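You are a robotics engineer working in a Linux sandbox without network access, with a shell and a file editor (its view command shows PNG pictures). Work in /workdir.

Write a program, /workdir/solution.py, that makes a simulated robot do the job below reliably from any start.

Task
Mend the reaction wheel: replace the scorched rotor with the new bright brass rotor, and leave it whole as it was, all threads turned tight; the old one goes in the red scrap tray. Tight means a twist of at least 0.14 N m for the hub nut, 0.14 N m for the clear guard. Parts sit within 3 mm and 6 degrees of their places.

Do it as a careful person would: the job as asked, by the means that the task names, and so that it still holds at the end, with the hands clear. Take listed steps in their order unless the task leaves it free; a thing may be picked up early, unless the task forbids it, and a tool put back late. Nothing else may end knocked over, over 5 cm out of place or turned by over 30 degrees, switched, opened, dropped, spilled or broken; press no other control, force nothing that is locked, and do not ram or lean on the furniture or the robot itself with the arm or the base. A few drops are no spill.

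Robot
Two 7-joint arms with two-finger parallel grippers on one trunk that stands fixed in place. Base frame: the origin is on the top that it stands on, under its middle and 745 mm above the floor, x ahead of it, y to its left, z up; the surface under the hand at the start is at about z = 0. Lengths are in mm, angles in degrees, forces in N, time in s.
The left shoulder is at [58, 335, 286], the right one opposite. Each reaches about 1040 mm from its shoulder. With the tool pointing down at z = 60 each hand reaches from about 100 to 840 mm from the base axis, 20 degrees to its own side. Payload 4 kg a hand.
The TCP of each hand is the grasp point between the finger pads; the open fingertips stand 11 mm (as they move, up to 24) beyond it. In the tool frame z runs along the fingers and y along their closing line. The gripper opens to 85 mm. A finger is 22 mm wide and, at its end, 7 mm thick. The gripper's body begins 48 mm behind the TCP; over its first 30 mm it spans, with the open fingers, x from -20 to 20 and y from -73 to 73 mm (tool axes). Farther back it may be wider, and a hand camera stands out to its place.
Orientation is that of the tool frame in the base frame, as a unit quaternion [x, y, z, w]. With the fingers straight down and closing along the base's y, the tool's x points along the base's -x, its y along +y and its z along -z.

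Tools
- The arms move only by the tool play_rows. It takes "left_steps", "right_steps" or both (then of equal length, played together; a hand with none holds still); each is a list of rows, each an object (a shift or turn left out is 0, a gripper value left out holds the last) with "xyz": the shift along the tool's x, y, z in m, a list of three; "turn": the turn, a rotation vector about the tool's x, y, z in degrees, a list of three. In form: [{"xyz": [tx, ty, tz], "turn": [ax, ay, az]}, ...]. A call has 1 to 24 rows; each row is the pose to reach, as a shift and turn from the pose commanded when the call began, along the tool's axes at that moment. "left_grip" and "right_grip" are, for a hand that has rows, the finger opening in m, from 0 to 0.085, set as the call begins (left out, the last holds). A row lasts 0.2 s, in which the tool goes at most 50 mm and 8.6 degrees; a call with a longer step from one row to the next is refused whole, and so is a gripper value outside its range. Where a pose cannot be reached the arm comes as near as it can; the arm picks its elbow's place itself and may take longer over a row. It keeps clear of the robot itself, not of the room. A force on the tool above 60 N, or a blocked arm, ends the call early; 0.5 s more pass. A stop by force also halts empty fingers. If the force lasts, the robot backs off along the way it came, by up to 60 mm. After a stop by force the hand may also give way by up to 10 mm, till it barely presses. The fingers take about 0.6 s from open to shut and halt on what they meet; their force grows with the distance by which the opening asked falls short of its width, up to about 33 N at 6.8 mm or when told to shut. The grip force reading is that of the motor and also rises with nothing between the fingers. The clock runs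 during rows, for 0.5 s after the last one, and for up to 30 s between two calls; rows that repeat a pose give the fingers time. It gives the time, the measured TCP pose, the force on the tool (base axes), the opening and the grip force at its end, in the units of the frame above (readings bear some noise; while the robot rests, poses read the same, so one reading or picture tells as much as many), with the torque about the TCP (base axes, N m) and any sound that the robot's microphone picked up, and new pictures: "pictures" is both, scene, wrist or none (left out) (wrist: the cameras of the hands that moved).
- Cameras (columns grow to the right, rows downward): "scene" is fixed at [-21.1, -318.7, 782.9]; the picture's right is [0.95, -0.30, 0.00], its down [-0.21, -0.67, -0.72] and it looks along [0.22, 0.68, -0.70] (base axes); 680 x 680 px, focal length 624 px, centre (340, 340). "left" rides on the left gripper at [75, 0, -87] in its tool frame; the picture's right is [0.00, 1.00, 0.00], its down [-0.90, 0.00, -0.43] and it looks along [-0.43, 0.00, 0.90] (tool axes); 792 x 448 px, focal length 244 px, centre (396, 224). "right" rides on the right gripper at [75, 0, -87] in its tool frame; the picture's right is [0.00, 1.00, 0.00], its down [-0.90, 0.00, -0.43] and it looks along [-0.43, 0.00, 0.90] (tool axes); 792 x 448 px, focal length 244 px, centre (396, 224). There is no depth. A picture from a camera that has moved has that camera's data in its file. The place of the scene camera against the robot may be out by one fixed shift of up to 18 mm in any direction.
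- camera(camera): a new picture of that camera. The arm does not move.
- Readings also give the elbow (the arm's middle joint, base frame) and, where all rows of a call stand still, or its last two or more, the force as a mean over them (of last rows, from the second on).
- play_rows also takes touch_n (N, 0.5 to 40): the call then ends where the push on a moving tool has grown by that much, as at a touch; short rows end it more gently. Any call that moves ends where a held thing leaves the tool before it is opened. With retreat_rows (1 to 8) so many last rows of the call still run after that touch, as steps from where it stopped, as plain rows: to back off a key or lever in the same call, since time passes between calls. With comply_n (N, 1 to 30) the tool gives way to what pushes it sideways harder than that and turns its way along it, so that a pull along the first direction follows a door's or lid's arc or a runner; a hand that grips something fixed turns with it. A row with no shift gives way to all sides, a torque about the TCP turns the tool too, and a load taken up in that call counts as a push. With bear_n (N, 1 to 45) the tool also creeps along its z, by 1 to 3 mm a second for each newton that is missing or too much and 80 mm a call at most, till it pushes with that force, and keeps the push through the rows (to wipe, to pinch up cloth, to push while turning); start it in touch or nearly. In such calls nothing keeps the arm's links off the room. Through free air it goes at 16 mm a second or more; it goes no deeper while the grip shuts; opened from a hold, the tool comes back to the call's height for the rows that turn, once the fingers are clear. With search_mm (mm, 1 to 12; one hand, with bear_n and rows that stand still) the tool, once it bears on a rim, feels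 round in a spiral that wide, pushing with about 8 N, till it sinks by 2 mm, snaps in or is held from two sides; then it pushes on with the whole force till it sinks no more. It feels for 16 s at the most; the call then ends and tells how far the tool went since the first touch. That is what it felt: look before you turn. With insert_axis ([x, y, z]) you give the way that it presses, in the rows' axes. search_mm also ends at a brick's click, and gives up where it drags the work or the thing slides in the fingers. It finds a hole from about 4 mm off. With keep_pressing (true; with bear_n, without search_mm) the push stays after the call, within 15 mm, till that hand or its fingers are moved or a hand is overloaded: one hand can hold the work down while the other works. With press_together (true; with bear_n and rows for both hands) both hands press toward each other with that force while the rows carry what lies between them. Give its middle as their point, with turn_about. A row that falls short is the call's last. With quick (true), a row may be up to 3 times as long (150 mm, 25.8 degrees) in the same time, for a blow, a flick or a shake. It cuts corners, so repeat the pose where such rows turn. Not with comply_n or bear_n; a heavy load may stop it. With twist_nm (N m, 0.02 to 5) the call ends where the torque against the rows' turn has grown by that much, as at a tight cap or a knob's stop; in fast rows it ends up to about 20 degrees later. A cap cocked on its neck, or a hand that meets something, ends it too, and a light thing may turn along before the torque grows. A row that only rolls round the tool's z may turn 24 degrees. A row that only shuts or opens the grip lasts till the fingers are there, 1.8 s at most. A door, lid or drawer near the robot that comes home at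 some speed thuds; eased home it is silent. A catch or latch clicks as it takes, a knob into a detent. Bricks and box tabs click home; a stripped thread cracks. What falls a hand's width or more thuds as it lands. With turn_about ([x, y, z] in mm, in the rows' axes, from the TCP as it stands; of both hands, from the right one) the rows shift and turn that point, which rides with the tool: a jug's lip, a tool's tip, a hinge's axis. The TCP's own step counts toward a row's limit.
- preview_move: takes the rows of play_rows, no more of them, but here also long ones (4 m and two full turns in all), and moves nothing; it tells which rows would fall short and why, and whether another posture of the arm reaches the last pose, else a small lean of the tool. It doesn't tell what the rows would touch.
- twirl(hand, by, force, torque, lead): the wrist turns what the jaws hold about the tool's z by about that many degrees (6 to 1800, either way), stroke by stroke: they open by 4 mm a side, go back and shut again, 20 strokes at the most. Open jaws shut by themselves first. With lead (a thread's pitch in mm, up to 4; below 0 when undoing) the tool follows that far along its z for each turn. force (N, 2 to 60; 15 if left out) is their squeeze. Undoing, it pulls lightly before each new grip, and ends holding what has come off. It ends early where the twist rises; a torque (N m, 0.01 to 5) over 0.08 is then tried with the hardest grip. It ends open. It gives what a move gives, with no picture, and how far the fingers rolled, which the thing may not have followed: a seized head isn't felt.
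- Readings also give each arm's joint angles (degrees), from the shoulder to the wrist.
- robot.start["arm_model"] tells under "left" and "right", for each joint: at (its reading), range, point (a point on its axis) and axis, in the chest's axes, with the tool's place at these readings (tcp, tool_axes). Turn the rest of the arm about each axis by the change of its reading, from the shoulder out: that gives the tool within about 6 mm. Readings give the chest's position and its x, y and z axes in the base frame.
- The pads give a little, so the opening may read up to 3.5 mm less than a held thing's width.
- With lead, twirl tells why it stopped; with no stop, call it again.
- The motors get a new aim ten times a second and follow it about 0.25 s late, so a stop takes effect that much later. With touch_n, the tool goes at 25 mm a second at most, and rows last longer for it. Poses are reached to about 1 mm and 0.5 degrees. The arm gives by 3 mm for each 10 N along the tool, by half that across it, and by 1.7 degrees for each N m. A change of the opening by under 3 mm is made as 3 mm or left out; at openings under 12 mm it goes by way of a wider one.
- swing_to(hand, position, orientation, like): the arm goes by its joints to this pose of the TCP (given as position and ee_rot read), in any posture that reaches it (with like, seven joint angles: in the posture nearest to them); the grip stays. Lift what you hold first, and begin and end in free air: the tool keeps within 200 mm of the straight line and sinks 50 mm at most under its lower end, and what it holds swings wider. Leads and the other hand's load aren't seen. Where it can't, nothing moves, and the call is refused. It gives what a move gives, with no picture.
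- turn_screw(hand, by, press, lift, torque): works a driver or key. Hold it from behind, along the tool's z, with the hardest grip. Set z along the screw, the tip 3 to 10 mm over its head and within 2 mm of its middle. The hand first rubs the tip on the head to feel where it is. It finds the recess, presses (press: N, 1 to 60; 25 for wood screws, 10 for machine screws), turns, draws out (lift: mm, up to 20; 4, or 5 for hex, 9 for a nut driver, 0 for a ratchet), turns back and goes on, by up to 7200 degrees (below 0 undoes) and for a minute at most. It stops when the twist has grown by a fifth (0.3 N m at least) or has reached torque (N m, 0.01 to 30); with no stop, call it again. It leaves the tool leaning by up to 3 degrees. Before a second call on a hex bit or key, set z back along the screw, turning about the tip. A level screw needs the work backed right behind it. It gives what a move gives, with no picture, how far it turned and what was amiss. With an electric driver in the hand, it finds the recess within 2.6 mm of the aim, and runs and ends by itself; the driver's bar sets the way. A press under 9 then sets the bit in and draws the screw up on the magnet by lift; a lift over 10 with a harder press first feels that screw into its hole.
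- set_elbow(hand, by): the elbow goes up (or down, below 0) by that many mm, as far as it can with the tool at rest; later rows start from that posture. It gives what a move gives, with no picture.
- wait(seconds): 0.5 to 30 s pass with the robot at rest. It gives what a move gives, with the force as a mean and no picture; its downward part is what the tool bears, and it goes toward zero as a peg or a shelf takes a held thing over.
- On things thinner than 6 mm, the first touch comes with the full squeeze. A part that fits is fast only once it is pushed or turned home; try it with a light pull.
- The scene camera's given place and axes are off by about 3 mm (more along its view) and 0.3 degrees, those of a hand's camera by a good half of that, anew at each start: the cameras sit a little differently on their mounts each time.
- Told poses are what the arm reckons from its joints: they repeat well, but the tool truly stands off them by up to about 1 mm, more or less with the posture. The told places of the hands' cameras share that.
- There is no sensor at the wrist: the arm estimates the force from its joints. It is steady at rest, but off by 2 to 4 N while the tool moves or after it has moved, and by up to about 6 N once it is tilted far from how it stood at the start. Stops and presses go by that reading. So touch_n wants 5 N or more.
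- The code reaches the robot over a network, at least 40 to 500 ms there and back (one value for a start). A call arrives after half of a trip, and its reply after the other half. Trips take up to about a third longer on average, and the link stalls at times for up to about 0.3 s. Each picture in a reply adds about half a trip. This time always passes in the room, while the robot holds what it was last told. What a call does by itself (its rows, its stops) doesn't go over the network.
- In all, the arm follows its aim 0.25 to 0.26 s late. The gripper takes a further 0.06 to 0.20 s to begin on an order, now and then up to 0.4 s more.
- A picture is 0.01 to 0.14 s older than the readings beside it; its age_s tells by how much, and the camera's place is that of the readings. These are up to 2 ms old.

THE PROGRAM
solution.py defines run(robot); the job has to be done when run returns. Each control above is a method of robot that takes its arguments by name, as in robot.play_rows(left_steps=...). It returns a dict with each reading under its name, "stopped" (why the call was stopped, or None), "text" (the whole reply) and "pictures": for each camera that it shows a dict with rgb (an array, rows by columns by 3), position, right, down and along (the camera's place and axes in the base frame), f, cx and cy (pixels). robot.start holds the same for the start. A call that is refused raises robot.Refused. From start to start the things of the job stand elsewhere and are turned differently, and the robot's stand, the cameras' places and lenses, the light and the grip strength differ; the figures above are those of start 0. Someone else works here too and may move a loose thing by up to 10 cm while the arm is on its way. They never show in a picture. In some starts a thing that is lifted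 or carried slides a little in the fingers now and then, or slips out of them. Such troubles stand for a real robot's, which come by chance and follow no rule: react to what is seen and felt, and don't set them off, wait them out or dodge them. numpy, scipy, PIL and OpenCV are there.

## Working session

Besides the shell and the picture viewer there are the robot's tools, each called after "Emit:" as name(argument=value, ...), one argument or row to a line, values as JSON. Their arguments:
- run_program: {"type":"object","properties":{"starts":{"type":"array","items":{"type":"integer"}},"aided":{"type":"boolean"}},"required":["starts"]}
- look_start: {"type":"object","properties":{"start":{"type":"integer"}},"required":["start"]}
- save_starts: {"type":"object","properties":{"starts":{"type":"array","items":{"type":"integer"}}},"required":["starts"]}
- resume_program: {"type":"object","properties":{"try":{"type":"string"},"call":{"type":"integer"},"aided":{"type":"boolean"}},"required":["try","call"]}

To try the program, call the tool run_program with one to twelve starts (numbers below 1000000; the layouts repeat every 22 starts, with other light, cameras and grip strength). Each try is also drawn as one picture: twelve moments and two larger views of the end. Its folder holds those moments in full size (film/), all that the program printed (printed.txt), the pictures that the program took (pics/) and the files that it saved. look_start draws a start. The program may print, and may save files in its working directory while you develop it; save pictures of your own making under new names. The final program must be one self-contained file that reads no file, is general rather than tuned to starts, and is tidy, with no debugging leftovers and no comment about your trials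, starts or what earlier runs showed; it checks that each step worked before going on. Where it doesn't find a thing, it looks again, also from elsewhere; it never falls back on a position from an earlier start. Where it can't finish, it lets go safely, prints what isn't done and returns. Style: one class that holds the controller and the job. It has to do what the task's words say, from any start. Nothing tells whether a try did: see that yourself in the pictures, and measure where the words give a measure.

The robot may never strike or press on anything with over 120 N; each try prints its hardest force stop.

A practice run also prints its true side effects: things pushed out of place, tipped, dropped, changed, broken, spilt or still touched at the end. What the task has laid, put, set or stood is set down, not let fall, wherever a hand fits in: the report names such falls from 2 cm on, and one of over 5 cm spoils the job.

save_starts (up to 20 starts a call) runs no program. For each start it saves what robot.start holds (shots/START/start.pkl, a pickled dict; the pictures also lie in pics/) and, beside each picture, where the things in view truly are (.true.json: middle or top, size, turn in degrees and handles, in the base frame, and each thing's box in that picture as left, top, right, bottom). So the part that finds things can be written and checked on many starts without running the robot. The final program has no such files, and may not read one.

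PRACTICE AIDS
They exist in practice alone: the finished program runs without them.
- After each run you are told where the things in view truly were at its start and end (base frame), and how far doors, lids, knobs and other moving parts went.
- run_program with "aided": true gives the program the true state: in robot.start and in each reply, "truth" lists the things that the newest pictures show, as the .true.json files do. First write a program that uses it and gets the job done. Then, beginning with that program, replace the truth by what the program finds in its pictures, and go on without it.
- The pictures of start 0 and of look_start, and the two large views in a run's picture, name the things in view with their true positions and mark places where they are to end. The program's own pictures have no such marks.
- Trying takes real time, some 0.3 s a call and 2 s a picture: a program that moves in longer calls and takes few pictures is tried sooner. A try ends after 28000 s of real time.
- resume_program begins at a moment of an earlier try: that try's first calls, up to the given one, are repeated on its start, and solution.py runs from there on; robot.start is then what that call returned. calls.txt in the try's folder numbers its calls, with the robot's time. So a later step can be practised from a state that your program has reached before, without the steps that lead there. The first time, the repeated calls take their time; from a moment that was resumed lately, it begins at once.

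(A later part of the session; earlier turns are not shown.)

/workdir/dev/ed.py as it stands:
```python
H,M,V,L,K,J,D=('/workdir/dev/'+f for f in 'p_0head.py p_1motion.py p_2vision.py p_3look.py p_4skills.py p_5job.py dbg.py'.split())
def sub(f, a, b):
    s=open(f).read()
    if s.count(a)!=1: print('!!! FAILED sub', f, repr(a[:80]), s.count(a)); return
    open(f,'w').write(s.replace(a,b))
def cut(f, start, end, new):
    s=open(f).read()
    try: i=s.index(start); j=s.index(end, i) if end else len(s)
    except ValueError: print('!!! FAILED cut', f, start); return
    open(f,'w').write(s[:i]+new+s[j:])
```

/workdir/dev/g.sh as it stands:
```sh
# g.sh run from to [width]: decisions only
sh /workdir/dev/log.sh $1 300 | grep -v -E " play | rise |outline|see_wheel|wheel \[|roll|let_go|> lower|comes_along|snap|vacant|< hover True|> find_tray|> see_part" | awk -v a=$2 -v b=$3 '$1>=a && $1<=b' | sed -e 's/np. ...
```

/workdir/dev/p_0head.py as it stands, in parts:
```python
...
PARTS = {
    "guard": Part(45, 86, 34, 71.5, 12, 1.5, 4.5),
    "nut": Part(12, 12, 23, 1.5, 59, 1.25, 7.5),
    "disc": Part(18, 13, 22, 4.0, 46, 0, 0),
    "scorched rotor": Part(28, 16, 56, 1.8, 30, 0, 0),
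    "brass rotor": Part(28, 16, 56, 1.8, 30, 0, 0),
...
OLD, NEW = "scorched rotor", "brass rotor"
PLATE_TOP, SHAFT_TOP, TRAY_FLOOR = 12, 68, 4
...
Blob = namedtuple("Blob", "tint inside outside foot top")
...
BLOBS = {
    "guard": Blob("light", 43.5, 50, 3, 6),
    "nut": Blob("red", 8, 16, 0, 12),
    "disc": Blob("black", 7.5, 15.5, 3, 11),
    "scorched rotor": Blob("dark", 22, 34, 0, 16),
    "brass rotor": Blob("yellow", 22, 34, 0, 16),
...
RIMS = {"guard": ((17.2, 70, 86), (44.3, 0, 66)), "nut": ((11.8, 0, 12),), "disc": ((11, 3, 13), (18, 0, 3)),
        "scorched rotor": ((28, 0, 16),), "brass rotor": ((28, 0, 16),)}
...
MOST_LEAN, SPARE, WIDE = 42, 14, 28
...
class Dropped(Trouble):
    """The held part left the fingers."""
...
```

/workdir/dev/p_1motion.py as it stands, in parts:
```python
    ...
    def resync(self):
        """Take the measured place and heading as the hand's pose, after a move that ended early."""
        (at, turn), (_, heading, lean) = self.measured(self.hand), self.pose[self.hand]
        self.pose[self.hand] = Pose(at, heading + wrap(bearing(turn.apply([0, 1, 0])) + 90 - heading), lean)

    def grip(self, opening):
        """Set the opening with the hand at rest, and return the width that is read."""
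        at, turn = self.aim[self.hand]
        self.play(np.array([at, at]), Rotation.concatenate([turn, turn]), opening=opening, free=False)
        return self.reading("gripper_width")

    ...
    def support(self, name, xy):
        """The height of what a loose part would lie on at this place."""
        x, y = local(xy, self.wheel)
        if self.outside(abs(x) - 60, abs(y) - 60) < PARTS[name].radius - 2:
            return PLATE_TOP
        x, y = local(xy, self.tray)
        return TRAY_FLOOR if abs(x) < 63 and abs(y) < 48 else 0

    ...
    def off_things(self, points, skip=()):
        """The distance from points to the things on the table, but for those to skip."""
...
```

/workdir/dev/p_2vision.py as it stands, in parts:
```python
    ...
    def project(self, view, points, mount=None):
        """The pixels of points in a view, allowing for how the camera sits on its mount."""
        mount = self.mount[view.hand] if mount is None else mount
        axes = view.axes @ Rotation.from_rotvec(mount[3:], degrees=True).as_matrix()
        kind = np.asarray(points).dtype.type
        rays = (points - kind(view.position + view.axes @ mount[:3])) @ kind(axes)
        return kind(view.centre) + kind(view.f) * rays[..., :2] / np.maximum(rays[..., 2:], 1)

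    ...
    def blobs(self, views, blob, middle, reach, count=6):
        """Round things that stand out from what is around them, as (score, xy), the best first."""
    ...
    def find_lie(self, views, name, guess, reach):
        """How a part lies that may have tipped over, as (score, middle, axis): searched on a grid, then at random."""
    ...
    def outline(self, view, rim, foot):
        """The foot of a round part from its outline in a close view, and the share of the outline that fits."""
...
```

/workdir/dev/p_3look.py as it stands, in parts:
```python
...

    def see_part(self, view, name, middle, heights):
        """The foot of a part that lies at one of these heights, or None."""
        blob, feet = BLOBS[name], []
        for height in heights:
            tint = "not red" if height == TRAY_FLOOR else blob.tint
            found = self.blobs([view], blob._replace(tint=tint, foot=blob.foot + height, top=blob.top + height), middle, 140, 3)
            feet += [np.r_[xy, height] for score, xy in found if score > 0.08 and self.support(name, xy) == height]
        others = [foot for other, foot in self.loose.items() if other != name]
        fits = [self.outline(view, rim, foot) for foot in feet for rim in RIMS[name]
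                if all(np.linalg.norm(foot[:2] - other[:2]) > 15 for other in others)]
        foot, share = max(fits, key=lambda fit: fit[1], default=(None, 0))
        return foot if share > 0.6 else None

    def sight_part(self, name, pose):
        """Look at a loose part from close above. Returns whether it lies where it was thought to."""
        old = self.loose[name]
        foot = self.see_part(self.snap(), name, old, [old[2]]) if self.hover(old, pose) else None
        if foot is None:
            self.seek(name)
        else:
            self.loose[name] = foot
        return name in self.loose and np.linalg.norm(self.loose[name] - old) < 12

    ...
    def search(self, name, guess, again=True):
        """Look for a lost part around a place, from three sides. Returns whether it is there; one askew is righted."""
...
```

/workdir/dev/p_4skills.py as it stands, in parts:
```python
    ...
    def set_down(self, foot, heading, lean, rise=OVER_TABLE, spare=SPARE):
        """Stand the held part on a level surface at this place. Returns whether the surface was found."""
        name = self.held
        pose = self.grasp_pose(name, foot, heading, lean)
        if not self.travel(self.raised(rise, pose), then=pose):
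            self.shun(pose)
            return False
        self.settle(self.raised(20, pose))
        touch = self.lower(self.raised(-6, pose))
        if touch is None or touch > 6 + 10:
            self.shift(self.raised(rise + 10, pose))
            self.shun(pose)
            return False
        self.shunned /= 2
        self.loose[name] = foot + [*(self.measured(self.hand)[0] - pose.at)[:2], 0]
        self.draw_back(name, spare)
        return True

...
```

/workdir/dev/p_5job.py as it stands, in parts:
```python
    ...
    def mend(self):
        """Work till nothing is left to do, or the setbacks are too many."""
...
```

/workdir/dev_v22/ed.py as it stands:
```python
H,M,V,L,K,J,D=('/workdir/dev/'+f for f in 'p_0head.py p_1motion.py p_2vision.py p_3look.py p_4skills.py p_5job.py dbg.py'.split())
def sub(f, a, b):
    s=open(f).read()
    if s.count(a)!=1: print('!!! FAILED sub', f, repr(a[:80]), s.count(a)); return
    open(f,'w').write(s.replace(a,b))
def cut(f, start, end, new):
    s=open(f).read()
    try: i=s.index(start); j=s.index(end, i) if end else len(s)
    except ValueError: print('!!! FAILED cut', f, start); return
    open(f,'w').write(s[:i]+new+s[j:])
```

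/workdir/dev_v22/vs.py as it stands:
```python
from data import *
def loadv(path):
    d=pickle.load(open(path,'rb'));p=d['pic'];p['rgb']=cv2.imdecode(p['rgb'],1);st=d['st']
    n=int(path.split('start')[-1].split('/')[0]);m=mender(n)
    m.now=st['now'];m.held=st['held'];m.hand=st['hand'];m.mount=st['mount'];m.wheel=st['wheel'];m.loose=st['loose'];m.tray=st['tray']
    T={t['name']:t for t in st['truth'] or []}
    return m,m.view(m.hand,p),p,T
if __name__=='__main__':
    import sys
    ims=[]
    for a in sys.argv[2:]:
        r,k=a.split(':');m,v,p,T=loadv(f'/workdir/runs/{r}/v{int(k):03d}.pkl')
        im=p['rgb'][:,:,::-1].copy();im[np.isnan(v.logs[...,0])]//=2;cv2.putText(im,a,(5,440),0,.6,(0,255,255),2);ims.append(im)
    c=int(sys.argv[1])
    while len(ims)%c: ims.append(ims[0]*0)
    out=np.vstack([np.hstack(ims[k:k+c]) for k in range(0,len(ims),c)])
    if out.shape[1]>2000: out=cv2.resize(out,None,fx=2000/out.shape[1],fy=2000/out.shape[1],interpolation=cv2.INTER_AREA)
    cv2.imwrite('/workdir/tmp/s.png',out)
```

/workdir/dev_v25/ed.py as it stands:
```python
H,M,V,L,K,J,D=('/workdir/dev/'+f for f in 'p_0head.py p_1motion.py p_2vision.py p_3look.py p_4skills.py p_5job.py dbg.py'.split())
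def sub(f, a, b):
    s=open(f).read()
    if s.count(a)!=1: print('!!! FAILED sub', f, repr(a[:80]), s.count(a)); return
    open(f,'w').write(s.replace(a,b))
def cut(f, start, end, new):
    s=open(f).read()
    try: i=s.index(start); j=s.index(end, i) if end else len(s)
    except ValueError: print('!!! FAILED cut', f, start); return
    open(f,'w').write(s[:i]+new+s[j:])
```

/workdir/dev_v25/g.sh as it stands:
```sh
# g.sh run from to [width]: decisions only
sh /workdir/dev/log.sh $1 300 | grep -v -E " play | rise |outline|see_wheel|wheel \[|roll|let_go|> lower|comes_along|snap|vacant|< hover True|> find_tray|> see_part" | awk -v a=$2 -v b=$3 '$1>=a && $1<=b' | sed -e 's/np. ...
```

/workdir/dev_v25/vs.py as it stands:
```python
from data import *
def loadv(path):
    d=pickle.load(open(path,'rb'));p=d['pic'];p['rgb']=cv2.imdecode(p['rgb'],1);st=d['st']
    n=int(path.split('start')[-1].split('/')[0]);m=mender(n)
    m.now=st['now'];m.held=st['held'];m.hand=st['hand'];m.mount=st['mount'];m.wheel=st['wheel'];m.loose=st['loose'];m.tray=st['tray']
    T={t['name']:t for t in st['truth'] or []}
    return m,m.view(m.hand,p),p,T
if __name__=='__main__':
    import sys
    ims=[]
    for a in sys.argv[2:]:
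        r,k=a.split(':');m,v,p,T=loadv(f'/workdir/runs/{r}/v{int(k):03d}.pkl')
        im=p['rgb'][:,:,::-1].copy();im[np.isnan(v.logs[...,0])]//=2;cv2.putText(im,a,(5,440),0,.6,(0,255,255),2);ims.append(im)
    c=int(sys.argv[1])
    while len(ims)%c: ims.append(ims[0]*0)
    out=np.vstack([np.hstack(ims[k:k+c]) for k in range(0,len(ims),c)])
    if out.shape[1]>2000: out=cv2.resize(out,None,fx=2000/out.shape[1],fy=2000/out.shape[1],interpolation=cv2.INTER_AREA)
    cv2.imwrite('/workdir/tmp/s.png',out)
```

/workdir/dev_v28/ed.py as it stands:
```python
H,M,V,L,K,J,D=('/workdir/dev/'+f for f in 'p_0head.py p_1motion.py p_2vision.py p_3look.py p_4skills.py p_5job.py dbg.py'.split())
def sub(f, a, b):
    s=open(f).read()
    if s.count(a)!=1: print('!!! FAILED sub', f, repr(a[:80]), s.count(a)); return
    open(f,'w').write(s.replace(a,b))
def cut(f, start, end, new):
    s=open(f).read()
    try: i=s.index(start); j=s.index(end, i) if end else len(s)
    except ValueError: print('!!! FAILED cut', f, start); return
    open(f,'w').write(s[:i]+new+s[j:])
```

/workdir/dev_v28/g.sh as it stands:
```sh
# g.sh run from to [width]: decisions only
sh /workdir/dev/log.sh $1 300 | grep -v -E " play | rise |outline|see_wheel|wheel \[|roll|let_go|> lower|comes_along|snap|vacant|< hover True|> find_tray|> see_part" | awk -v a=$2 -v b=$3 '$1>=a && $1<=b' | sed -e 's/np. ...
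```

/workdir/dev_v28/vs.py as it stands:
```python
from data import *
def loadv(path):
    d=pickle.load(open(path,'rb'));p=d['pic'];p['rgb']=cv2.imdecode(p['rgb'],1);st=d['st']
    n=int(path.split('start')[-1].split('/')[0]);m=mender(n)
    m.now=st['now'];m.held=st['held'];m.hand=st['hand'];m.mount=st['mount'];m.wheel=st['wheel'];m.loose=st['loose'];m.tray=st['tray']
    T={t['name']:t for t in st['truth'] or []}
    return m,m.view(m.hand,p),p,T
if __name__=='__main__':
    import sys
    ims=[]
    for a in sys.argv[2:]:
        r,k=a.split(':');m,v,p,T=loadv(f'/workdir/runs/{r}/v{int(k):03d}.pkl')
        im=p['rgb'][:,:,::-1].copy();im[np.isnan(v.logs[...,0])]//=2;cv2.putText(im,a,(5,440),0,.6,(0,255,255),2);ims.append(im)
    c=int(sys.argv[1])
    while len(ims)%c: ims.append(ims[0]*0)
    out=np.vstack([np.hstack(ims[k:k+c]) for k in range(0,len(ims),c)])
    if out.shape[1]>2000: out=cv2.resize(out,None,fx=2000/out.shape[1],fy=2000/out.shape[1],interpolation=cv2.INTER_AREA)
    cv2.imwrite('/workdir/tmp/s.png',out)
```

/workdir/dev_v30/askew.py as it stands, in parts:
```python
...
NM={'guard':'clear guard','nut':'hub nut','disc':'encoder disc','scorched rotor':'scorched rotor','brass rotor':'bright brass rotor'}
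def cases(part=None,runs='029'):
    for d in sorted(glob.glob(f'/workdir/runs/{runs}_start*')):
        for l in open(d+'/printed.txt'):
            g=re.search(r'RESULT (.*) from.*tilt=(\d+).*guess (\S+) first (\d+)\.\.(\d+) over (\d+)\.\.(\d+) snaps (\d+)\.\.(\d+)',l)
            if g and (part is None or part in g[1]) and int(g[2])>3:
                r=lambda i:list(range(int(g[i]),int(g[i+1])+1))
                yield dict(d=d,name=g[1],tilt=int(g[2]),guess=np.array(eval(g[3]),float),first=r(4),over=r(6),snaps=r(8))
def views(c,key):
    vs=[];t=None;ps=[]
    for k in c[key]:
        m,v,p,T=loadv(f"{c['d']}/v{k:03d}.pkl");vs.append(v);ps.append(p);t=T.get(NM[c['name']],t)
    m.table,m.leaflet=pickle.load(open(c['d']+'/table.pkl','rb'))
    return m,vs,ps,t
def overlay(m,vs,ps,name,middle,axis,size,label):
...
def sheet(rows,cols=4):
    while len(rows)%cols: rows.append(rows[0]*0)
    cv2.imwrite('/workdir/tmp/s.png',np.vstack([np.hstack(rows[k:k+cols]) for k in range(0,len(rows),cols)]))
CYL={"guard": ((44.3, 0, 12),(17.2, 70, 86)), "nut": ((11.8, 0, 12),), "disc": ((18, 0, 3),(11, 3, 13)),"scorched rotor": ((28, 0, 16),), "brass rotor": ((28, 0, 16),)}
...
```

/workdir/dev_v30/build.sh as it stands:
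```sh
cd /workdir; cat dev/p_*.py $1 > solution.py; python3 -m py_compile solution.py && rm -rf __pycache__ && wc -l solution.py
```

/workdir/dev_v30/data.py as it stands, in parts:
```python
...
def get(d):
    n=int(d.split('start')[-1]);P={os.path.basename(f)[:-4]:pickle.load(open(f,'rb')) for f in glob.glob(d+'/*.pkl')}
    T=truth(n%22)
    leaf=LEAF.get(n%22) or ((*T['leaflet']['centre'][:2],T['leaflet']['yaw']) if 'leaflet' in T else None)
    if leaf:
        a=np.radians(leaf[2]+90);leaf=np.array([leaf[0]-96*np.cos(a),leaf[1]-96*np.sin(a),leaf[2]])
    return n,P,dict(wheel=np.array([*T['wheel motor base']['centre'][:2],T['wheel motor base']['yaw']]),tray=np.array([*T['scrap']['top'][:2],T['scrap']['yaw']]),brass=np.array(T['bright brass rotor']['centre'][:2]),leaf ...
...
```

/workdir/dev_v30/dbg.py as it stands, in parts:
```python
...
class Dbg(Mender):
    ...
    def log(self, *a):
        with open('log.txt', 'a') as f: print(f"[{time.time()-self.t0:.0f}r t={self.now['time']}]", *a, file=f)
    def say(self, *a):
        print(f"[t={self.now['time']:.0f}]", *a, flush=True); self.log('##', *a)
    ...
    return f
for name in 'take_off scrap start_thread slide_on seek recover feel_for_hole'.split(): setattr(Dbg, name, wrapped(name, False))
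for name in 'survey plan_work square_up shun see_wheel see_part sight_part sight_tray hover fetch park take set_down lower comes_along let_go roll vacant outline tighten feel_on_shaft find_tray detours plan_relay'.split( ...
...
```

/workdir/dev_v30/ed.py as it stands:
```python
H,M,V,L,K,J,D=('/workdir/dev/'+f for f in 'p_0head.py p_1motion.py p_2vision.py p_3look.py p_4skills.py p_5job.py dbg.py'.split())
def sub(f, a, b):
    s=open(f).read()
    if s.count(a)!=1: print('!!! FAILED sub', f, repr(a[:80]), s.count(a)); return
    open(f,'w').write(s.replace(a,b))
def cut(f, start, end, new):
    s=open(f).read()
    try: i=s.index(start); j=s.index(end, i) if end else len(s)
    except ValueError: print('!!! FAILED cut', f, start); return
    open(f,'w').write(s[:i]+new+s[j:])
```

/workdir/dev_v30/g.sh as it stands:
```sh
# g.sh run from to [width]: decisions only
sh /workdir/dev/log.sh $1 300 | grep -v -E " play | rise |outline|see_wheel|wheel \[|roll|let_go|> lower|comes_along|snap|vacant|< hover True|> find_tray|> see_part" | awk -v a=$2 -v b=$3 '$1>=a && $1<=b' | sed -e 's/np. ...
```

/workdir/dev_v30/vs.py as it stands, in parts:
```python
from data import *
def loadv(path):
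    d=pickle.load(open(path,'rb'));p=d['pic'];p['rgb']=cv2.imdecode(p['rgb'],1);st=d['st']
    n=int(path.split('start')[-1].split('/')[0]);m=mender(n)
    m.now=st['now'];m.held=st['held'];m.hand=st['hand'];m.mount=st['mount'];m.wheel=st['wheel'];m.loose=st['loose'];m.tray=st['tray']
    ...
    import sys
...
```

```bash
cd /workdir/dev; cat > t37.py <<'E'
from askew import *
KEY=os.environ.get('K','snaps')
def one(c):
    m,vs,ps,t=views(c,KEY);name=c['name'];m.stack=[OLD,'disc','nut'][:{'guard':3,'nut':2,'disc':1}.get(name,0)];t0=time.process_time()
    if t is None: _,_,_,t=views(c,'snaps')
    if t is None or len(vs)<2: return None
    T=np.array(t['centre']);g=c['guess'] if KEY!='snaps' else T[:2]+[9,-7]
    R=int(os.environ.get('R',200));far=abs(T[:2]-g).max()>R
    m.loose[name]=np.r_[g,0]
    sp=[m.see_part(v,name,g,(0,TRAY_FLOOR)) for v in vs] if KEY!='over' else []
    score,mid,axis=m.find_lie(vs,name,g,R);tilt=np.degrees(np.arccos(axis[2]))
    dt=tilt-c['tilt'] if len(CYL[name])>1 else min(tilt,180-tilt)-min(c['tilt'],180-c['tilt'])
    lab=f"{c['d'][-3:]} {name[:5]} t{c['tilt']} dt={dt:.0f} e={np.round(mid-T).astype(int).tolist()} s={score:.2f} {'FAR' if far else ''}"
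    return lab+f' c{time.process_time()-t0:.0f} '+''.join('.' if s is None else 'U' for s in sp),overlay(m,vs,ps,name,mid,axis,PARTS[name].radius*1.9,lab)
if __name__=='__main__':
    from multiprocessing import Pool
    with Pool(2) as P: R=[r for r in P.map(one,sorted(cases(sys.argv[1] if len(sys.argv)>1 else None),key=lambda c:c['name'])) if r]
    L=[l for l,_ in R]
    for k in range(0,len(L),2): print(' | '.join(f'{x:60}' for x in L[k:k+2]))
    sheet([im for _,im in R])
E
cat data.py | head -30; time K=first python3 t37.py
```

```text
from common import *
import glob,os
np.set_printoptions(precision=2,suppress=True,linewidth=220)
RUNS=sorted(glob.glob('/workdir/runs/01[45]_start*'),key=lambda d:int(d.split('start')[-1])%22)
LEAF={2:(-242,-310,75),13:(-213,-208,99)}
def get(d):
    n=int(d.split('start')[-1]);P={os.path.basename(f)[:-4]:pickle.load(open(f,'rb')) for f in glob.glob(d+'/*.pkl')}
    T=truth(n%22)
    leaf=LEAF.get(n%22) or ((*T['leaflet']['centre'][:2],T['leaflet']['yaw']) if 'leaflet' in T else None)
    if leaf:
        a=np.radians(leaf[2]+90);leaf=np.array([leaf[0]-96*np.cos(a),leaf[1]-96*np.sin(a),leaf[2]])
    return n,P,dict(wheel=np.array([*T['wheel motor base']['centre'][:2],T['wheel motor base']['yaw']]),tray=np.array([*T['scrap']['top'][:2],T['scrap']['yaw']]),brass=np.array(T['bright brass rotor']['centre'][:2]),leaf=leaf)
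exec(''.join(open(f).read() for f in sorted(glob.glob('/workdir/dev/p_*.py'))))
class R: pass
def mender(n):
    r=R();r.start=load(n%22);return Mender(r)
def fake(m,h,p,w=85):
    s=m.robot.start;q=s['pictures'][h];A=lambda p:np.stack([p[k] for k in('right','down','along')],1)
    R0=Rot.from_quat(s[h+'_ee_rot']).as_matrix();off=R0.T@(q['position']-s[h+'_position']);Rm=A(p)@A(q).T@R0
    Rm=Rot.from_matrix(Rm);m.now=dict(m.now,**{h+'_position':p['position']-Rm.apply(off),h+'_ee_rot':Rm.as_quat(),h+'_gripper_width':w});m.hand=h
    return m.view(h,p)
def view(m,P,k): return fake(m,P[k]['cam'],P[k]['pic'])
154 brass t5 dt=3 e=[-2, -1, 2] s=0.64  c3 ...               | 155 brass t18 dt=2 e=[0, 0, 2] s=0.69  c3 ...               
156 brass t8 dt=-2 e=[0, 0, 3] s=0.68  c3 ...                | 157 brass t17 dt=-0 e=[0, 0, 1] s=0.67  c3 ...              
168 brass t164 dt=-3 e=[1, 0, 2] s=0.60  c3 ...              | 175 brass t30 dt=-1 e=[0, 0, 0] s=0.68  c3 ...              
154 disc t180 dt=-9 e=[-1, 0, 1] s=0.57  c6 ..U              | 155 disc t180 dt=-6 e=[0, 0, 1] s=0.67  c7 ...              
156 disc t25 dt=20 e=[-3, 0, 4] s=0.58  c6 ...               | 157 disc t174 dt=-5 e=[1, -1, 1] s=0.44  c6 ...             
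161 disc t22 dt=2 e=[1, 0, 1] s=0.72  c6 U.U                 | 163 disc t162 dt=16 e=[-1, 2, 1] s=0.51  c6 ..U             
165 disc t180 dt=-9 e=[-1, 1, 1] s=0.68  c6 U..              | 168 disc t32 dt=5 e=[0, 0, 1] s=0.71  c6 ...                
171 disc t27 dt=6 e=[-1, 0, 0] s=0.73  c6 ...                | 175 disc t174 dt=-4 e=[-1, 1, 1] s=0.62  c6 .UU             
154 guard t92 dt=-32 e=[-178, 170, 15] s=0.23  c9 ...        | 155 guard t146 dt=-6 e=[-1, 0, 3] s=0.37  c10 ...           
156 guard t146 dt=-4 e=[2, -4, 5] s=0.51  c9 ...             | 157 guard t146 dt=-2 e=[2, -1, 0] s=0.38  c9 ...            
158 guard t24 dt=1 e=[-1, 1, -1] s=0.31  c10 ...             | 159 guard t23 dt=-0 e=[1, 1, -4] s=0.39  c10 ...            
161 guard t146 dt=-81 e=[-154, -42, 14] s=0.17  c9 ...       | 165 guard t92 dt=-1 e=[38, 29, 12] s=0.25  c9 ...           
168 guard t146 dt=-8 e=[1, -3, 7] s=0.32  c9 ...             | 171 guard t92 dt=5 e=[2, -3, -4] s=0.23  c9 ...             
175 guard t146 dt=-53 e=[69, -42, 14] s=0.22  c9 ...         | 154 nut t90 dt=-31 e=[28, 27, 3] s=0.32  c7 ...             
155 nut t180 dt=4 e=[1, -1, 1] s=0.73  c7 UUU                | 157 nut t90 dt=-2 e=[2, -2, 0] s=0.48  c8 ...               
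161 nut t180 dt=1 e=[1, 0, 0] s=0.60  c7 U.U                 | 163 nut t90 dt=-2 e=[1, 0, 1] s=0.65  c8 ...                
165 nut t90 dt=-3 e=[-1, 1, 2] s=0.58  c8 ...                | 168 nut t90 dt=-6 e=[0, 1, 2] s=0.50  c7 ...                
171 nut t90 dt=-2 e=[0, 0, 2] s=0.44  c7 ...                 | 175 nut t90 dt=-2 e=[1, -2, 2] s=0.52  c7 ...               
154 scorc t180 dt=2 e=[-1, -1, 0] s=0.54  c4 UUU             | 155 scorc t19 dt=18 e=[0, 1, 5] s=0.51  c3 ...              
156 scorc t180 dt=12 e=[-2, -1, 5] s=0.54  c3 U.U            | 157 scorc t180 dt=6 e=[1, 0, 2] s=0.65  c3 U.U              
161 scorc t180 dt=11 e=[1, 1, 4] s=0.62  c3 UUU              | 163 scorc t19 dt=-4 e=[-2, -2, 4] s=0.47  c3 ...            
165 scorc t180 dt=1 e=[0, 1, 1] s=0.70  c3 U.U               | 168 scorc t162 dt=3 e=[1, 0, 1] s=0.63  c3 UU.              
171 scorc t14 dt=19 e=[-3, 2, 1] s=0.50  c3 ...              | 175 scorc t21 dt=6 e=[-1, 1, 1] s=0.49  c3 ...              
real	2m26.361s
user	4m35.614s
sys	0m8.083s
```

```bash
cd /workdir/dev; cat > t38.py <<'E'
from askew import *
import random
def stats(m,v,name,T):
    blob=BLOBS[name]
    f=[(s,xy) for s,xy in m.blobs([v],blob,T,140,3) if np.linalg.norm(xy-T[:2])<14]
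    if not f: return '-'
    s,xy=f[0]
    return f"{s:.2f}/"+'/'.join(f"{m.outline(v,rim,np.r_[xy,0])[1]:.2f}" for rim in RIMS[name])
def crop(m,v,p,T,size):
    px=m.project(v,T);r=max(int(size*v.f/np.linalg.norm(T-v.position)),4)
    return cv2.resize(cv2.getRectSubPix(p['rgb'][:,:,::-1].copy(),(2*r,2*r),tuple(map(float,px))),(120,120),interpolation=cv2.INTER_CUBIC)
name=sys.argv[1];ims=[]
for c in cases(name):
    m,vs,ps,t=views(c,'snaps');T=np.array(t['centre'])
    print(c['d'][-3:],c['tilt'],[stats(m,v,name,T) for v in vs]); ims.append(crop(m,vs[0],ps[0],T,PARTS[name].radius*1.6))
out=[]
for d in sorted(glob.glob('/workdir/runs/03[12]_start*')):
    L=open(d+'/log.txt').read().split('\n') if os.path.exists(d+'/log.txt') else []
    ks=[int(re.search(r'snap (\d+)',L[i-1])[1]) for i,l in enumerate(L) if '> see_part' in l and name in l and ' snap ' in L[i-1]]
    for k in ks[:2]:
        m,v,p,T=loadv(f'{d}/v{k:03d}.pkl');t=T.get(NM[name])
        if t: out.append(stats(m,v,name,np.array(t['centre'])));ims.append(crop(m,v,p,np.array(t['centre']),PARTS[name].radius*1.6))
print(out);sheet(ims,11)
E
python3 t38.py disc
```

```text
154 180 ['0.27/0.44/1.00', '-', '-']
155 180 ['0.31/0.42/0.31', '0.30/0.26/0.46', '0.28/0.33/0.53']
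156 25 ['0.33/0.33/0.00', '0.25/0.32/0.25', '0.33/0.00/0.29']
157 174 ['-', '-', '0.26/0.40/0.28']
161 22 ['0.39/0.88/0.76', '0.39/0.88/0.00', '0.46/0.82/0.00']
163 162 ['-', '0.18/0.39/0.26', '-']
165 180 ['0.27/0.40/0.92', '0.33/0.33/0.31', '0.30/0.39/1.00']
168 32 ['0.41/0.76/0.00', '0.46/1.00/0.72', '0.41/0.68/0.00']
171 27 ['0.47/0.92/0.67', '0.46/0.82/0.81', '0.57/0.68/0.00']
175 174 ['0.26/0.40/0.00', '0.23/0.36/0.26', '0.30/0.38/0.93']
['0.45/1.00/0.76', '0.38/0.36/0.88', '0.42/0.31/0.61', '0.36/1.00/0.99', '0.37/1.00/0.75', '0.43/1.00/0.61', '0.35/0.36/0.74', '0.45/1.00/0.83', '0.41/1.00/0.92', '0.44/1.00/0.88', '0.38/1.00/0.78', '0.38/1.00/0.90', '0.40/1.00/0.78', '0.38/1.00/0.79', '0.39/1.00/0.92', '0.43/1.00/0.62', '0.42/1.00/0.79', '0.33/0.31/0.71', '0.37/1.00/0.85', '0.47/1.00/0.89']
```

View /workdir/tmp/s.png

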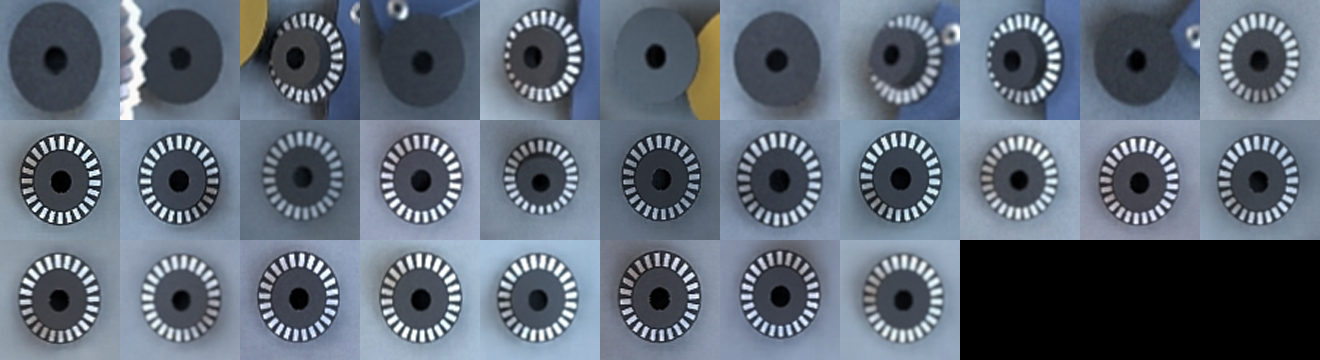

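```bash
cd /workdir/dev; cat > e35.py <<'E'
from ed import *
cut(L,'    def see_part(','    def sight_part(','''    def see_part(self, view, name, middle, heights):
        """The foot of a part that stands the right way up at one of these heights, or None."""
        others, fits = [foot[:2] for other, foot in self.loose.items() if other != name], []
        for height in heights:
            tint, inside, outside, low, high = BLOBS[name]
            blob = Blob("not red" if height == TRAY_FLOOR else tint, inside, outside, low + height, high + height)
            feet = [np.r_[xy, height] for score, xy in self.blobs([view], blob, middle, 140, 3)
                    if score > 0.08 and self.support(name, xy) == height and all(np.linalg.norm(xy - other) > 15 for other in others)]
            fits += [(foot, share) for rough in feet for foot, share in (self.outline(view, rim, rough) for rim in RIMS[name])
                     if share > 0.6 and self.blobs([view], blob, foot, 2)[0][0] > 0.07]
        return max(fits, key=lambda fit: fit[1], default=[None])[0]

''')
sub(K,"if touch is None or touch > 6 + 10:","if touch is None or touch > 2 + max(spare, SPARE):")
sub(D,"for name in 'take_off scrap","for name in 'search right topple find_lie come_across take_off scrap")
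E
python3 e35.py; cat > t39.py <<'E'
from askew import *
from multiprocessing import Pool
def one(d):
    out=[]
    L=open(d+'/log.txt').read().split('\n') if os.path.exists(d+'/log.txt') else []
    for i,l in enumerate(L):
        if '> see_part' in l:
            k=int([re.search(r' snap (\d+)',x)[1] for x in L[:i] if ' snap ' in x][-1]);name=[n for n in NM if n in l][0]
            g=np.array(re.search(name+r' \[([^]]*)\]',l)[1].split(),float)
            nxt=[x for x in L[i+1:i+40] if 'outline' not in x][0];old=np.array(re.search(r'\[([^]]*)\]$',nxt)[1].split(),float) if '< see_part' in nxt else None
            m,v,p,T=loadv(f'{d}/v{k:03d}.pkl')
            hs=(0,4) if '(0, 4)' in l else [g[2]]
            new=m.see_part(v,name,g,hs)
            if new is not None:
                b=BLOBS[name];h=new[2];s=m.blobs([v],b._replace(tint='not red' if h==4 else b.tint,foot=b.foot+h,top=b.top+h),new,2)[0][0]
            else: s=None
            out.append((d[-3:],k,name,old,new,s))
    return out
if __name__=='__main__':
    with Pool(2) as P: R=sum(P.map(one,sorted(glob.glob('/workdir/runs/03[12]_start*')+glob.glob('/workdir/runs/028_start*'))),[])
    print(len(R))
    for d,k,name,old,new,s in R:
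        if (old is None)!=(new is None) or (old is not None and abs(old-new).max()>.5): print(d,k,name,old,new)
    for n in NM: print(n,np.sort([r[5] for r in R if r[2]==n and r[5]])[:6])
    for c in cases('disc'):
        m,vs,ps,t=views(c,'snaps');print(c['tilt'],[m.see_part(v,'disc',np.array(t['centre']),(0,4)) is not None for v in vs],end=';')
E
time python3 t39.py
```

```text
239
143 24 brass rotor [190.8 192.2   0. ] None
143 28 brass rotor [191.5 193.7   0. ] None
217 18 scorched rotor None [414.71 276.31   0.  ]
guard [0.16 0.18 0.18 0.18 0.18 0.18]
nut [0.86 0.88 0.88 0.88 0.88 0.88]
disc [0.3  0.3  0.34 0.36 0.38 0.4 ]
scorched rotor [0.14 0.42 0.45 0.46 0.48 0.5 ]
brass rotor [0.16 0.28 0.28 0.49 0.62 0.66]
180 [True, False, True];180 [False, False, True];25 [False, False, False];174 [False, False, False];22 [True, False, True];162 [False, False, False];180 [False, False, True];32 [False, False, False];27 [False, False, False];174 [False, False, True];
real	0m7.694s
user	0m11.351s
sys	0m1.087s
```

```bash
cd /workdir/dev; cat > t40.py <<'E'
from askew import *
from multiprocessing import Pool
def st(m,v,name,g,h):
    b=BLOBS[name];b=b._replace(tint='not red' if h==4 else b.tint,foot=b.foot+h,top=b.top+h);o=[]
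    for s,xy in m.blobs([v],b,g,140,3):
        if s>.08:
            for rim in RIMS[name]:
                f,sh=m.outline(v,rim,np.r_[xy,h])
                if sh>.6: o.append((sh,np.linalg.norm(f[:2]-xy),m.blobs([v],b,f,2)[0][0]/s,m.blobs([v],b,f,0)[0][0]/s))
    return max(o)[1:] if o else None
def one(d):
    out=[]
    L=open(d+'/log.txt').read().split('\n') if os.path.exists(d+'/log.txt') else []
    for i,l in enumerate(L):
        if '> see_part' in l:
            k=int([re.search(r' snap (\d+)',x)[1] for x in L[:i] if ' snap ' in x][-1]);name=[n for n in NM if n in l][0]
            nxt=[x for x in L[i+1:i+40] if 'outline' not in x][0];old=np.array(re.search(r'\[([^]]*)\]$',nxt)[1].split(),float) if '< see_part' in nxt else None
            if old is None: continue
            m,v,p,T=loadv(f'{d}/v{k:03d}.pkl')
            r=st(m,v,name,old,old[2])
            if r: out.append((name,r))
    return out
if __name__=='__main__':
    with Pool(2) as P: R=sum(P.map(one,sorted(glob.glob('/workdir/runs/03[12]_start*')+glob.glob('/workdir/runs/028_start*'))),[])
    for n in NM:
        a=np.array([r for m,r in R if m==n]);print(n,np.sort(a[:,0])[-4:],np.sort(a[:,1])[:4],np.sort(a[:,2])[:4])
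    for c in cases('disc'):
        m,vs,ps,t=views(c,'snaps');print(c['tilt'],[np.array(r) for r in [st(m,v,'disc',np.array(t['centre']),0) for v in vs] if r])
E
python3 t40.py; sh g.sh 028_start143 0 9999 130 200 | grep -n -i -B2 -A12 "recover" | head -50; grep -h " snap 24 \| snap 28 " ../runs/028_start143/log.txt | cut -c1-400
```

```text
guard [0.08 0.11 0.11 0.14] [1.21 1.22 1.22 1.22] [1.48 1.49 1.49 1.5 ]
nut [0.06 0.06 0.06 0.08] [1.16 1.19 1.19 1.2 ] [1.23 1.29 1.3  1.3 ]
disc [3.78 3.96 5.06 8.  ] [0.75 0.88 1.01 1.02] [0.57 0.58 0.83 0.89]
scorched rotor [0.06 4.   5.62 5.62] [1.1  1.16 1.17 1.17] [1.1  1.16 1.17 1.17]
brass rotor [0.06 0.07 0.07 3.96] [1.11 1.22 1.24 1.25] [1.11 1.22 1.24 1.25]
180 [array([7.57, 0.29, 0.  ]), array([6.56, 0.74, 0.57])]
180 [array([1.48, 1.26, 1.33])]
25 []
174 []
22 [array([2.88, 1.22, 1.31]), array([2.09, 1.16, 1.34]), array([1.26, 1.21, 1.37])]
162 []
180 [array([7.35, 0.25, 0.  ]), array([7.55, 0.68, 0.4 ])]
32 [array([0.63, 1.24, 1.5 ]), array([0.31, 1.19, 1.42]), array([0.31, 1.2 , 1.39])]
27 [array([0.4 , 1.2 , 1.38]), array([2.26, 1.19, 1.35]), array([0.76, 1.25, 1.36])]
174 [array([6.78, 0.7 , 0.41])]
81-467 > slide_on brass rotor
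82-470 DROP r p=[238.2 211 93.1] h=92 F=[-0.5 2.9 1.6] Tz=-0.03 w=0 el=[232 -59 559] ght_elbow: [232.1, -59.9, 559]
83:470 > recover .
84-471 > seek brass rotor
85-471 > hover [238.2 211 0 ] ([238.2 211 0 ],72,0) (150, 220)
86-473 < find_tray ((0), array([284.2, 341.4, -11.2]))
87-473 > feel_on_shaft brass rotor
88-475 > take brass rotor [262.7 218.1 30 ] 74.99
89-487 < feel_on_shaft False
90-487 > hover [238.2 211 0 ] ([238.2 211 0 ],142,0) (150, 220)
91-492 elbow [44 46 -38] [56 41 -15] r p=[297.1 165.2 149.9] h=142 F=[-2 2.2 0.8] Tz=-0.19 w=85.2 el=[219 -104 603] 
92-492 < find_tray ((0.21), array([355.9, 409.8, 37.1]))
93-492 > hover [238.2 211 0 ] ([238.2 211 0 ],2,0) (150, 220)
94-497 < find_tray ((0.05), array([347.5, 388.2, 123.7]))
95-497 < see_part [190.8 192.2 0 ]
[795r t=497.8] snap 24 wheel [263.0, 218.0, 34.0] y-177.0 | brass rotor [191.0, 193.0, 16.0] y34.0 | disc [-7.0, 159.0, 6.0] y-151.0 | nut [376.0, 222.0, 6.0] y112.0 | guard [216.0, -97.0, 43.0] y99.0 | scorched rotor [352.0, 414.0, 12.0] y-153.0
[819r t=513.0] snap 28 wheel [263.0, 218.0, 34.0] y-177.0 | brass rotor [191.0, 193.0, 16.0] y34.0 | disc [-7.0, 159.0, 6.0] y-151.0 | nut [376.0, 222.0, 6.0] y112.0 | guard [216.0, -97.0, 43.0] y99.0 | scorched rotor [352.0, 414.0, 12.0] y-153.0
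```

```bash
cd /workdir/dev; cat > t41.py <<'E'
from askew import *
ims=[]
for c in cases('disc'):
    if c['tilt']<100: continue
    m,vs,ps,t=views(c,'snaps');T=np.array(t['centre'])
    for v,p in zip(vs,ps):
        f=m.see_part(v,'disc',T,(0,4))
        if f is not None:
            print(c['d'][-3:],f-T,m.blobs([v],BLOBS['disc'],f,2)[0][0]);ims.append(overlay(m,[v],[p],'disc',f+[0,0,6.5],np.array([0,0,1.]),35,c['d'][-3:])[:,:160])
sheet(ims,5)
E
python3 t41.py
```

```text
154 [ 0.44  1.9  -6.  ] 0.07899895
154 [141.84 -20.93  -6.  ] 0.31736577
155 [ 126.79 -125.03   -6.  ] 0.43354967
165 [ 2.36  1.61 -6.  ] 0.20278181
175 [-4.75 -1.25 -7.  ] 0.20657073
```

View /workdir/tmp/s.png

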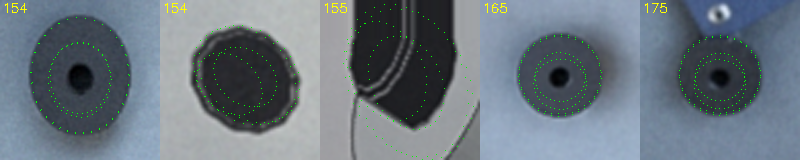

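```bash
cd /workdir/dev; cat > e36.py <<'E'
from ed import *
cut(L,'    def see_part(','    def sight_part(','''    def see_part(self, view, name, middle, heights):
        """The foot of a part that stands the right way up at one of these heights, or None."""
        (tint, inside, outside, low, high), fits = BLOBS[name], []
        for height in heights:
            blob = Blob("not red" if height == TRAY_FLOOR else tint, inside, outside, low + height, high + height)
            feet = [np.r_[xy, height] for score, xy in self.blobs([view], blob, middle, 140, 3)
                    if score > 0.08 and self.support(name, xy) == height]
            fits += [self.outline(view, rim, foot) + (blob,) for foot in feet for rim in RIMS[name]
                     if self.off_things(foot + [0, 0, 8], (name, "tray", "wheel")) > -5]
        for foot, share, blob in sorted(fits, key=lambda fit: -fit[1]):
            if share > 0.6 and self.blobs([view], blob._replace(top=blob.foot), foot, 0)[0][0] > 0.09:
                return foot
        return None

''')
E
python3 e36.py; sed -i 's/top=b.top+h),new,2)/top=b.foot+h),new,0)/' t39.py; sed -i "s/m.blobs(\[v\],BLOBS\['disc'\],f,2)/m.blobs([v],BLOBS['disc']._replace(top=3),f,0)/" t41.py; python3 t39.py; python3 t41.py
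```

```text
239
143 24 brass rotor [190.8 192.2   0. ] None
143 28 brass rotor [191.5 193.7   0. ] None
217 18 scorched rotor None [414.71 276.31   0.  ]
guard [0.22 0.24 0.24 0.25 0.26 0.26]
nut [0.93 0.98 0.99 1.   1.   1.  ]
disc [0.22 0.25 0.29 0.32 0.41 0.43]
scorched rotor [0.15 0.18 0.21 0.38 0.39 0.4 ]
brass rotor [0.13 0.24 0.28 0.33 0.35 0.35]
180 [False, False, False];180 [False, False, False];25 [False, False, False];174 [False, False, False];22 [True, False, True];162 [False, False, False];180 [False, False, False];32 [False, False, False];27 [False, False, False];174 [False, False, False];Traceback (most recent call last):
  File "/workdir/dev/t41.py", line 10, in <module>
    sheet(ims,5)
    ~~~~~^^^^^^^
  File "/workdir/dev/askew.py", line 31, in sheet
    cv2.imwrite('/workdir/tmp/s.png',np.vstack([np.hstack(rows[k:k+cols]) for k in range(0,len(rows),cols)]))
                                     ~~~~~~~~~^^^^^^^^^^^^^^^^^^^^^^^^^^^^^^^^^^^^^^^^^^^^^^^^^^^^^^^^^^^^^^
    return _nx.concatenate(arrs, 0, dtype=dtype, casting=casting)
           ~~~~~~~~~~~~~~~^^^^^^^^^^^^^^^^^^^^^^^^^^^^^^^^^^^^^^^
ValueError: need at least one array to concatenate
```

```bash
cd /workdir/dev; python3 - <<'E'
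from ed import *
sub(L,'''            if share > 0.6 and self.blobs([view], blob._replace(top=blob.foot), foot, 0)[0][0] > 0.09:
''','''            if share > 0.6 and (name != "disc" or self.blobs([view], blob._replace(top=blob.foot), foot, 0)[0][0] > 0.09):
''')
sub(L,'''"""The foot of a part that stands the right way up at one of these heights, or None."""''','''"""The foot of a part that stands at one of these heights, or None; the disc must show its bright ring."""''')
E
grep -A7 " snap 18 " ../runs/03*_start217/log.txt | cut -c1-330; sed -n '/def support/,/def off_leaflet/p' ../dev_v30/p_1motion.py; sh g.sh $(basename ../runs/03*_start217) 0 9999 130 200 | grep -i -B3 -A12 "recover" | head -40
```

```text
[882r t=457.1] snap 18 wheel [195.0, 218.0, 34.0] y-123.0 | brass rotor [312.0, 331.0, 8.0] y-27.0 | disc [150.0, 17.0, 6.0] y-102.0 | nut [118.0, 97.0, 6.0] y-16.0 | guard [-10.0, 192.0, 43.0] y-93.0 | scorched rotor [415.0, 277.0, 8.0] y-78.0
[882r t=457.1] > find_tray . [406.6 453.6  38.7] 60
[882r t=457.1] < find_tray (np.float64(0.27), array([403.6, 449.7,  37.6]))
[882r t=457.1] > see_part . scorched rotor [342.2 240.3   0. ] .
[882r t=457.1] > outline . (28, 0, 16) [406.2 276.3   0. ]
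[882r t=457.1] < outline (array([411.2, 278.2,   0. ]), np.float64(0.3))
[882r t=457.1] > hover [384.9 295.7] ([342.2 240.3   0. ],52,0) (150, 220)
[887r t=461.2]    play 11 {'opening': 85} l p=[339.7 236.3 149.9] h=52 F=[-1.5 -1.1 -1. ] Tz=-0.25 w=85.1 el=[161 344 694]  
    def support(self, xy):
        """The height of what a loose part would lie on at this place."""
        x, y = local(xy, self.wheel)
        if max(abs(x), abs(y)) < 60:
            return max([PLATE_TOP] + [top for radius, top in self.solids() if np.hypot(x, y) < radius])
        x, y = local(xy, self.tray)
        return TRAY_FLOOR if abs(x) < 63 and abs(y) < 48 else 0

    def off_leaflet(self, points):
439 < see_part [342.2 240.3 0 ]
439 < sight_part .
439 > take scorched rotor [342.2 240.3 0 ] -17.48 0
449 > recover .
453 > scrap
453 > fetch scorched rotor left 0
453 > sight_part scorched rotor ([342.2 240.3 21.6],-18,0)
453 > hover [342.2 240.3 0 ] ([342.2 240.3 21.6],-18,0)
455 > seek scorched rotor
455 > hover [342.2 240.3] ([342.2 240.3 0 ],-18,0) (150, 220)
457 < find_tray ((0.27), array([403.6, 449.7, 37.6]))
457 > hover [384.9 295.7] ([342.2 240.3 0 ],52,0) (150, 220)
461 < find_tray ((0.06), array([402.1, 449.7, 40.3]))
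461 < see_part [416.4 276.4 0 ]
461 < sight_part .
461 > sight_part scorched rotor ([416.4 276.4 21.6],121,0)
```

```bash
cd /workdir/dev; cat > probe9.py <<'E'

class P9(Dbg):
    def arm(self, rng, chances):
        self.plan = {}
        for name, (out, back) in chances.items():
            for way, p in (('out', out), ('back', back)):
                if rng.random() < p: self.plan[name, way] = rng.uniform(22, 62) if name == 'guard' else rng.uniform(10, 55)
        self.righting = False
        self.log('plan', self.plan)
    def play(self, places, turns, **k):
        name = self.held
        if name and not self.lost and len(places) > 2 and self.wheel is not None:
            out = np.linalg.norm(np.r_[[self.aim[self.hand][0]], places][:, :2] - self.wheel[:2], axis=1)
            way = 'out' if out[0] < 10 and out[-1] > 70 else 'back' if out[0] > 70 and out[-1] < 10 else None
            if (name, way) in self.plan:
                want = self.plan.pop((name, way))
                n = max(1, int(np.argmax(out[1:] > want if way == 'out' else out[1:] < want + 45)))
                super().play(places[:n], turns[:n], **k); self.held = None
                super().play(places[n:n + 3] if way == 'back' else places[n:n + 4], turns[n:n + 3] if way == 'back' else turns[n:n + 4], opening=85); self.resync()
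                self.grip(0) if self.pose[self.hand].at[2] > 130 else None
                self.loose[name] = np.r_[self.pose[self.hand].at[:2], 0]
                self.say('INJECT', name, way, f'r={out[n]:.0f}')
                raise Dropped(name)
        return super().play(places, turns, **k)
    def tell(self, name):
        t = self.T.get(name)
        return f"true {t['centre']} tilt {t.get('tilt')} r={np.linalg.norm(np.array(t['centre'][:2]) - self.wheel[:2]):.0f}" if t else 'unseen'
    def right(self, name, middle, axis):
        self.say('RIGHT', name, middle.round().astype(int), f'tilt {np.degrees(np.arccos(axis[2])):.0f}', self.tell(name))
        return super().right(name, middle, axis)
    def seek(self, name):
        super().seek(name)
        self.say('FOUND', name, 'on shaft' if name in self.stack else self.loose[name], self.tell(name))
    def recover(self, trouble):
        self.log('## trouble', trouble)
        return super().recover(trouble)
CHANCES = {'guard': (.6, 0), 'nut': (.7, 0), 'disc': (.7, 0), OLD: (.5, 0), NEW: (0, .5)}
def run(robot):
    d = P9(robot); d.arm(np.random.default_rng(int(abs(robot.start['left_position'][0]) * 10 + abs(robot.start['right_position'][1]) * 10)), CHANCES)
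    try: d.mend()
    except Exception as e: d.say('FAILED', traceback.format_exc()[-700:])
    d.say('end')
E
cat dbg.py probe9.py > tmp_probe.py; sh build.sh dev/tmp_probe.py; cat all.sh; (time timeout 500 python3 sim.py 0 1 0 5 10 16) 2>&1 | tail -12 | cut -c1-200
```

```text
1732 solution.py
export OMP_NUM_THREADS=1; (D=${3:+a} python3 sim.py $1 $2 0 1 2 3 4 5 6 7 8 9 10 > ../tmp/a.txt 2>&1 &  D=${3:+b} python3 sim.py $1 $2 11 12 13 14 15 16 17 18 19 20 21 > ../tmp/b.txt 2>&1; wait); cat ../tmp/a.txt ../tmp/b.txt | cut -c1-250
 0/0 FAIL r t=40 cpu=1 carry=0 top=0 high=0s parks=-4 det=0 [] ['le "<string>", line 1455, in take_mounted', '  File "/workdir/dev/sim.py", line 69, in tak', "    s.maybe_move(name);s.foot=foot;s.say(
 5/0 FAIL l t=40 cpu=2 carry=0 top=0 high=0s parks=-4 det=0 [] ['le "<string>", line 1455, in take_mounted', '  File "/workdir/dev/sim.py", line 69, in tak', "    s.maybe_move(name);s.foot=foot;s.say(
10/0 FAIL r t=38 cpu=1 carry=0 top=0 high=0s parks=-4 det=0 [] ['le "<string>", line 1455, in take_mounted', '  File "/workdir/dev/sim.py", line 69, in tak', "    s.maybe_move(name);s.foot=foot;s.say(
16/0 FAIL l t=38 cpu=1 carry=0 top=0 high=0s parks=-4 det=0 [] ['le "<string>", line 1455, in take_mounted', '  File "/workdir/dev/sim.py", line 69, in tak', "    s.maybe_move(name);s.foot=foot;s.say(

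real	0m6.038s
user	0m6.141s
sys	0m0.096s
```

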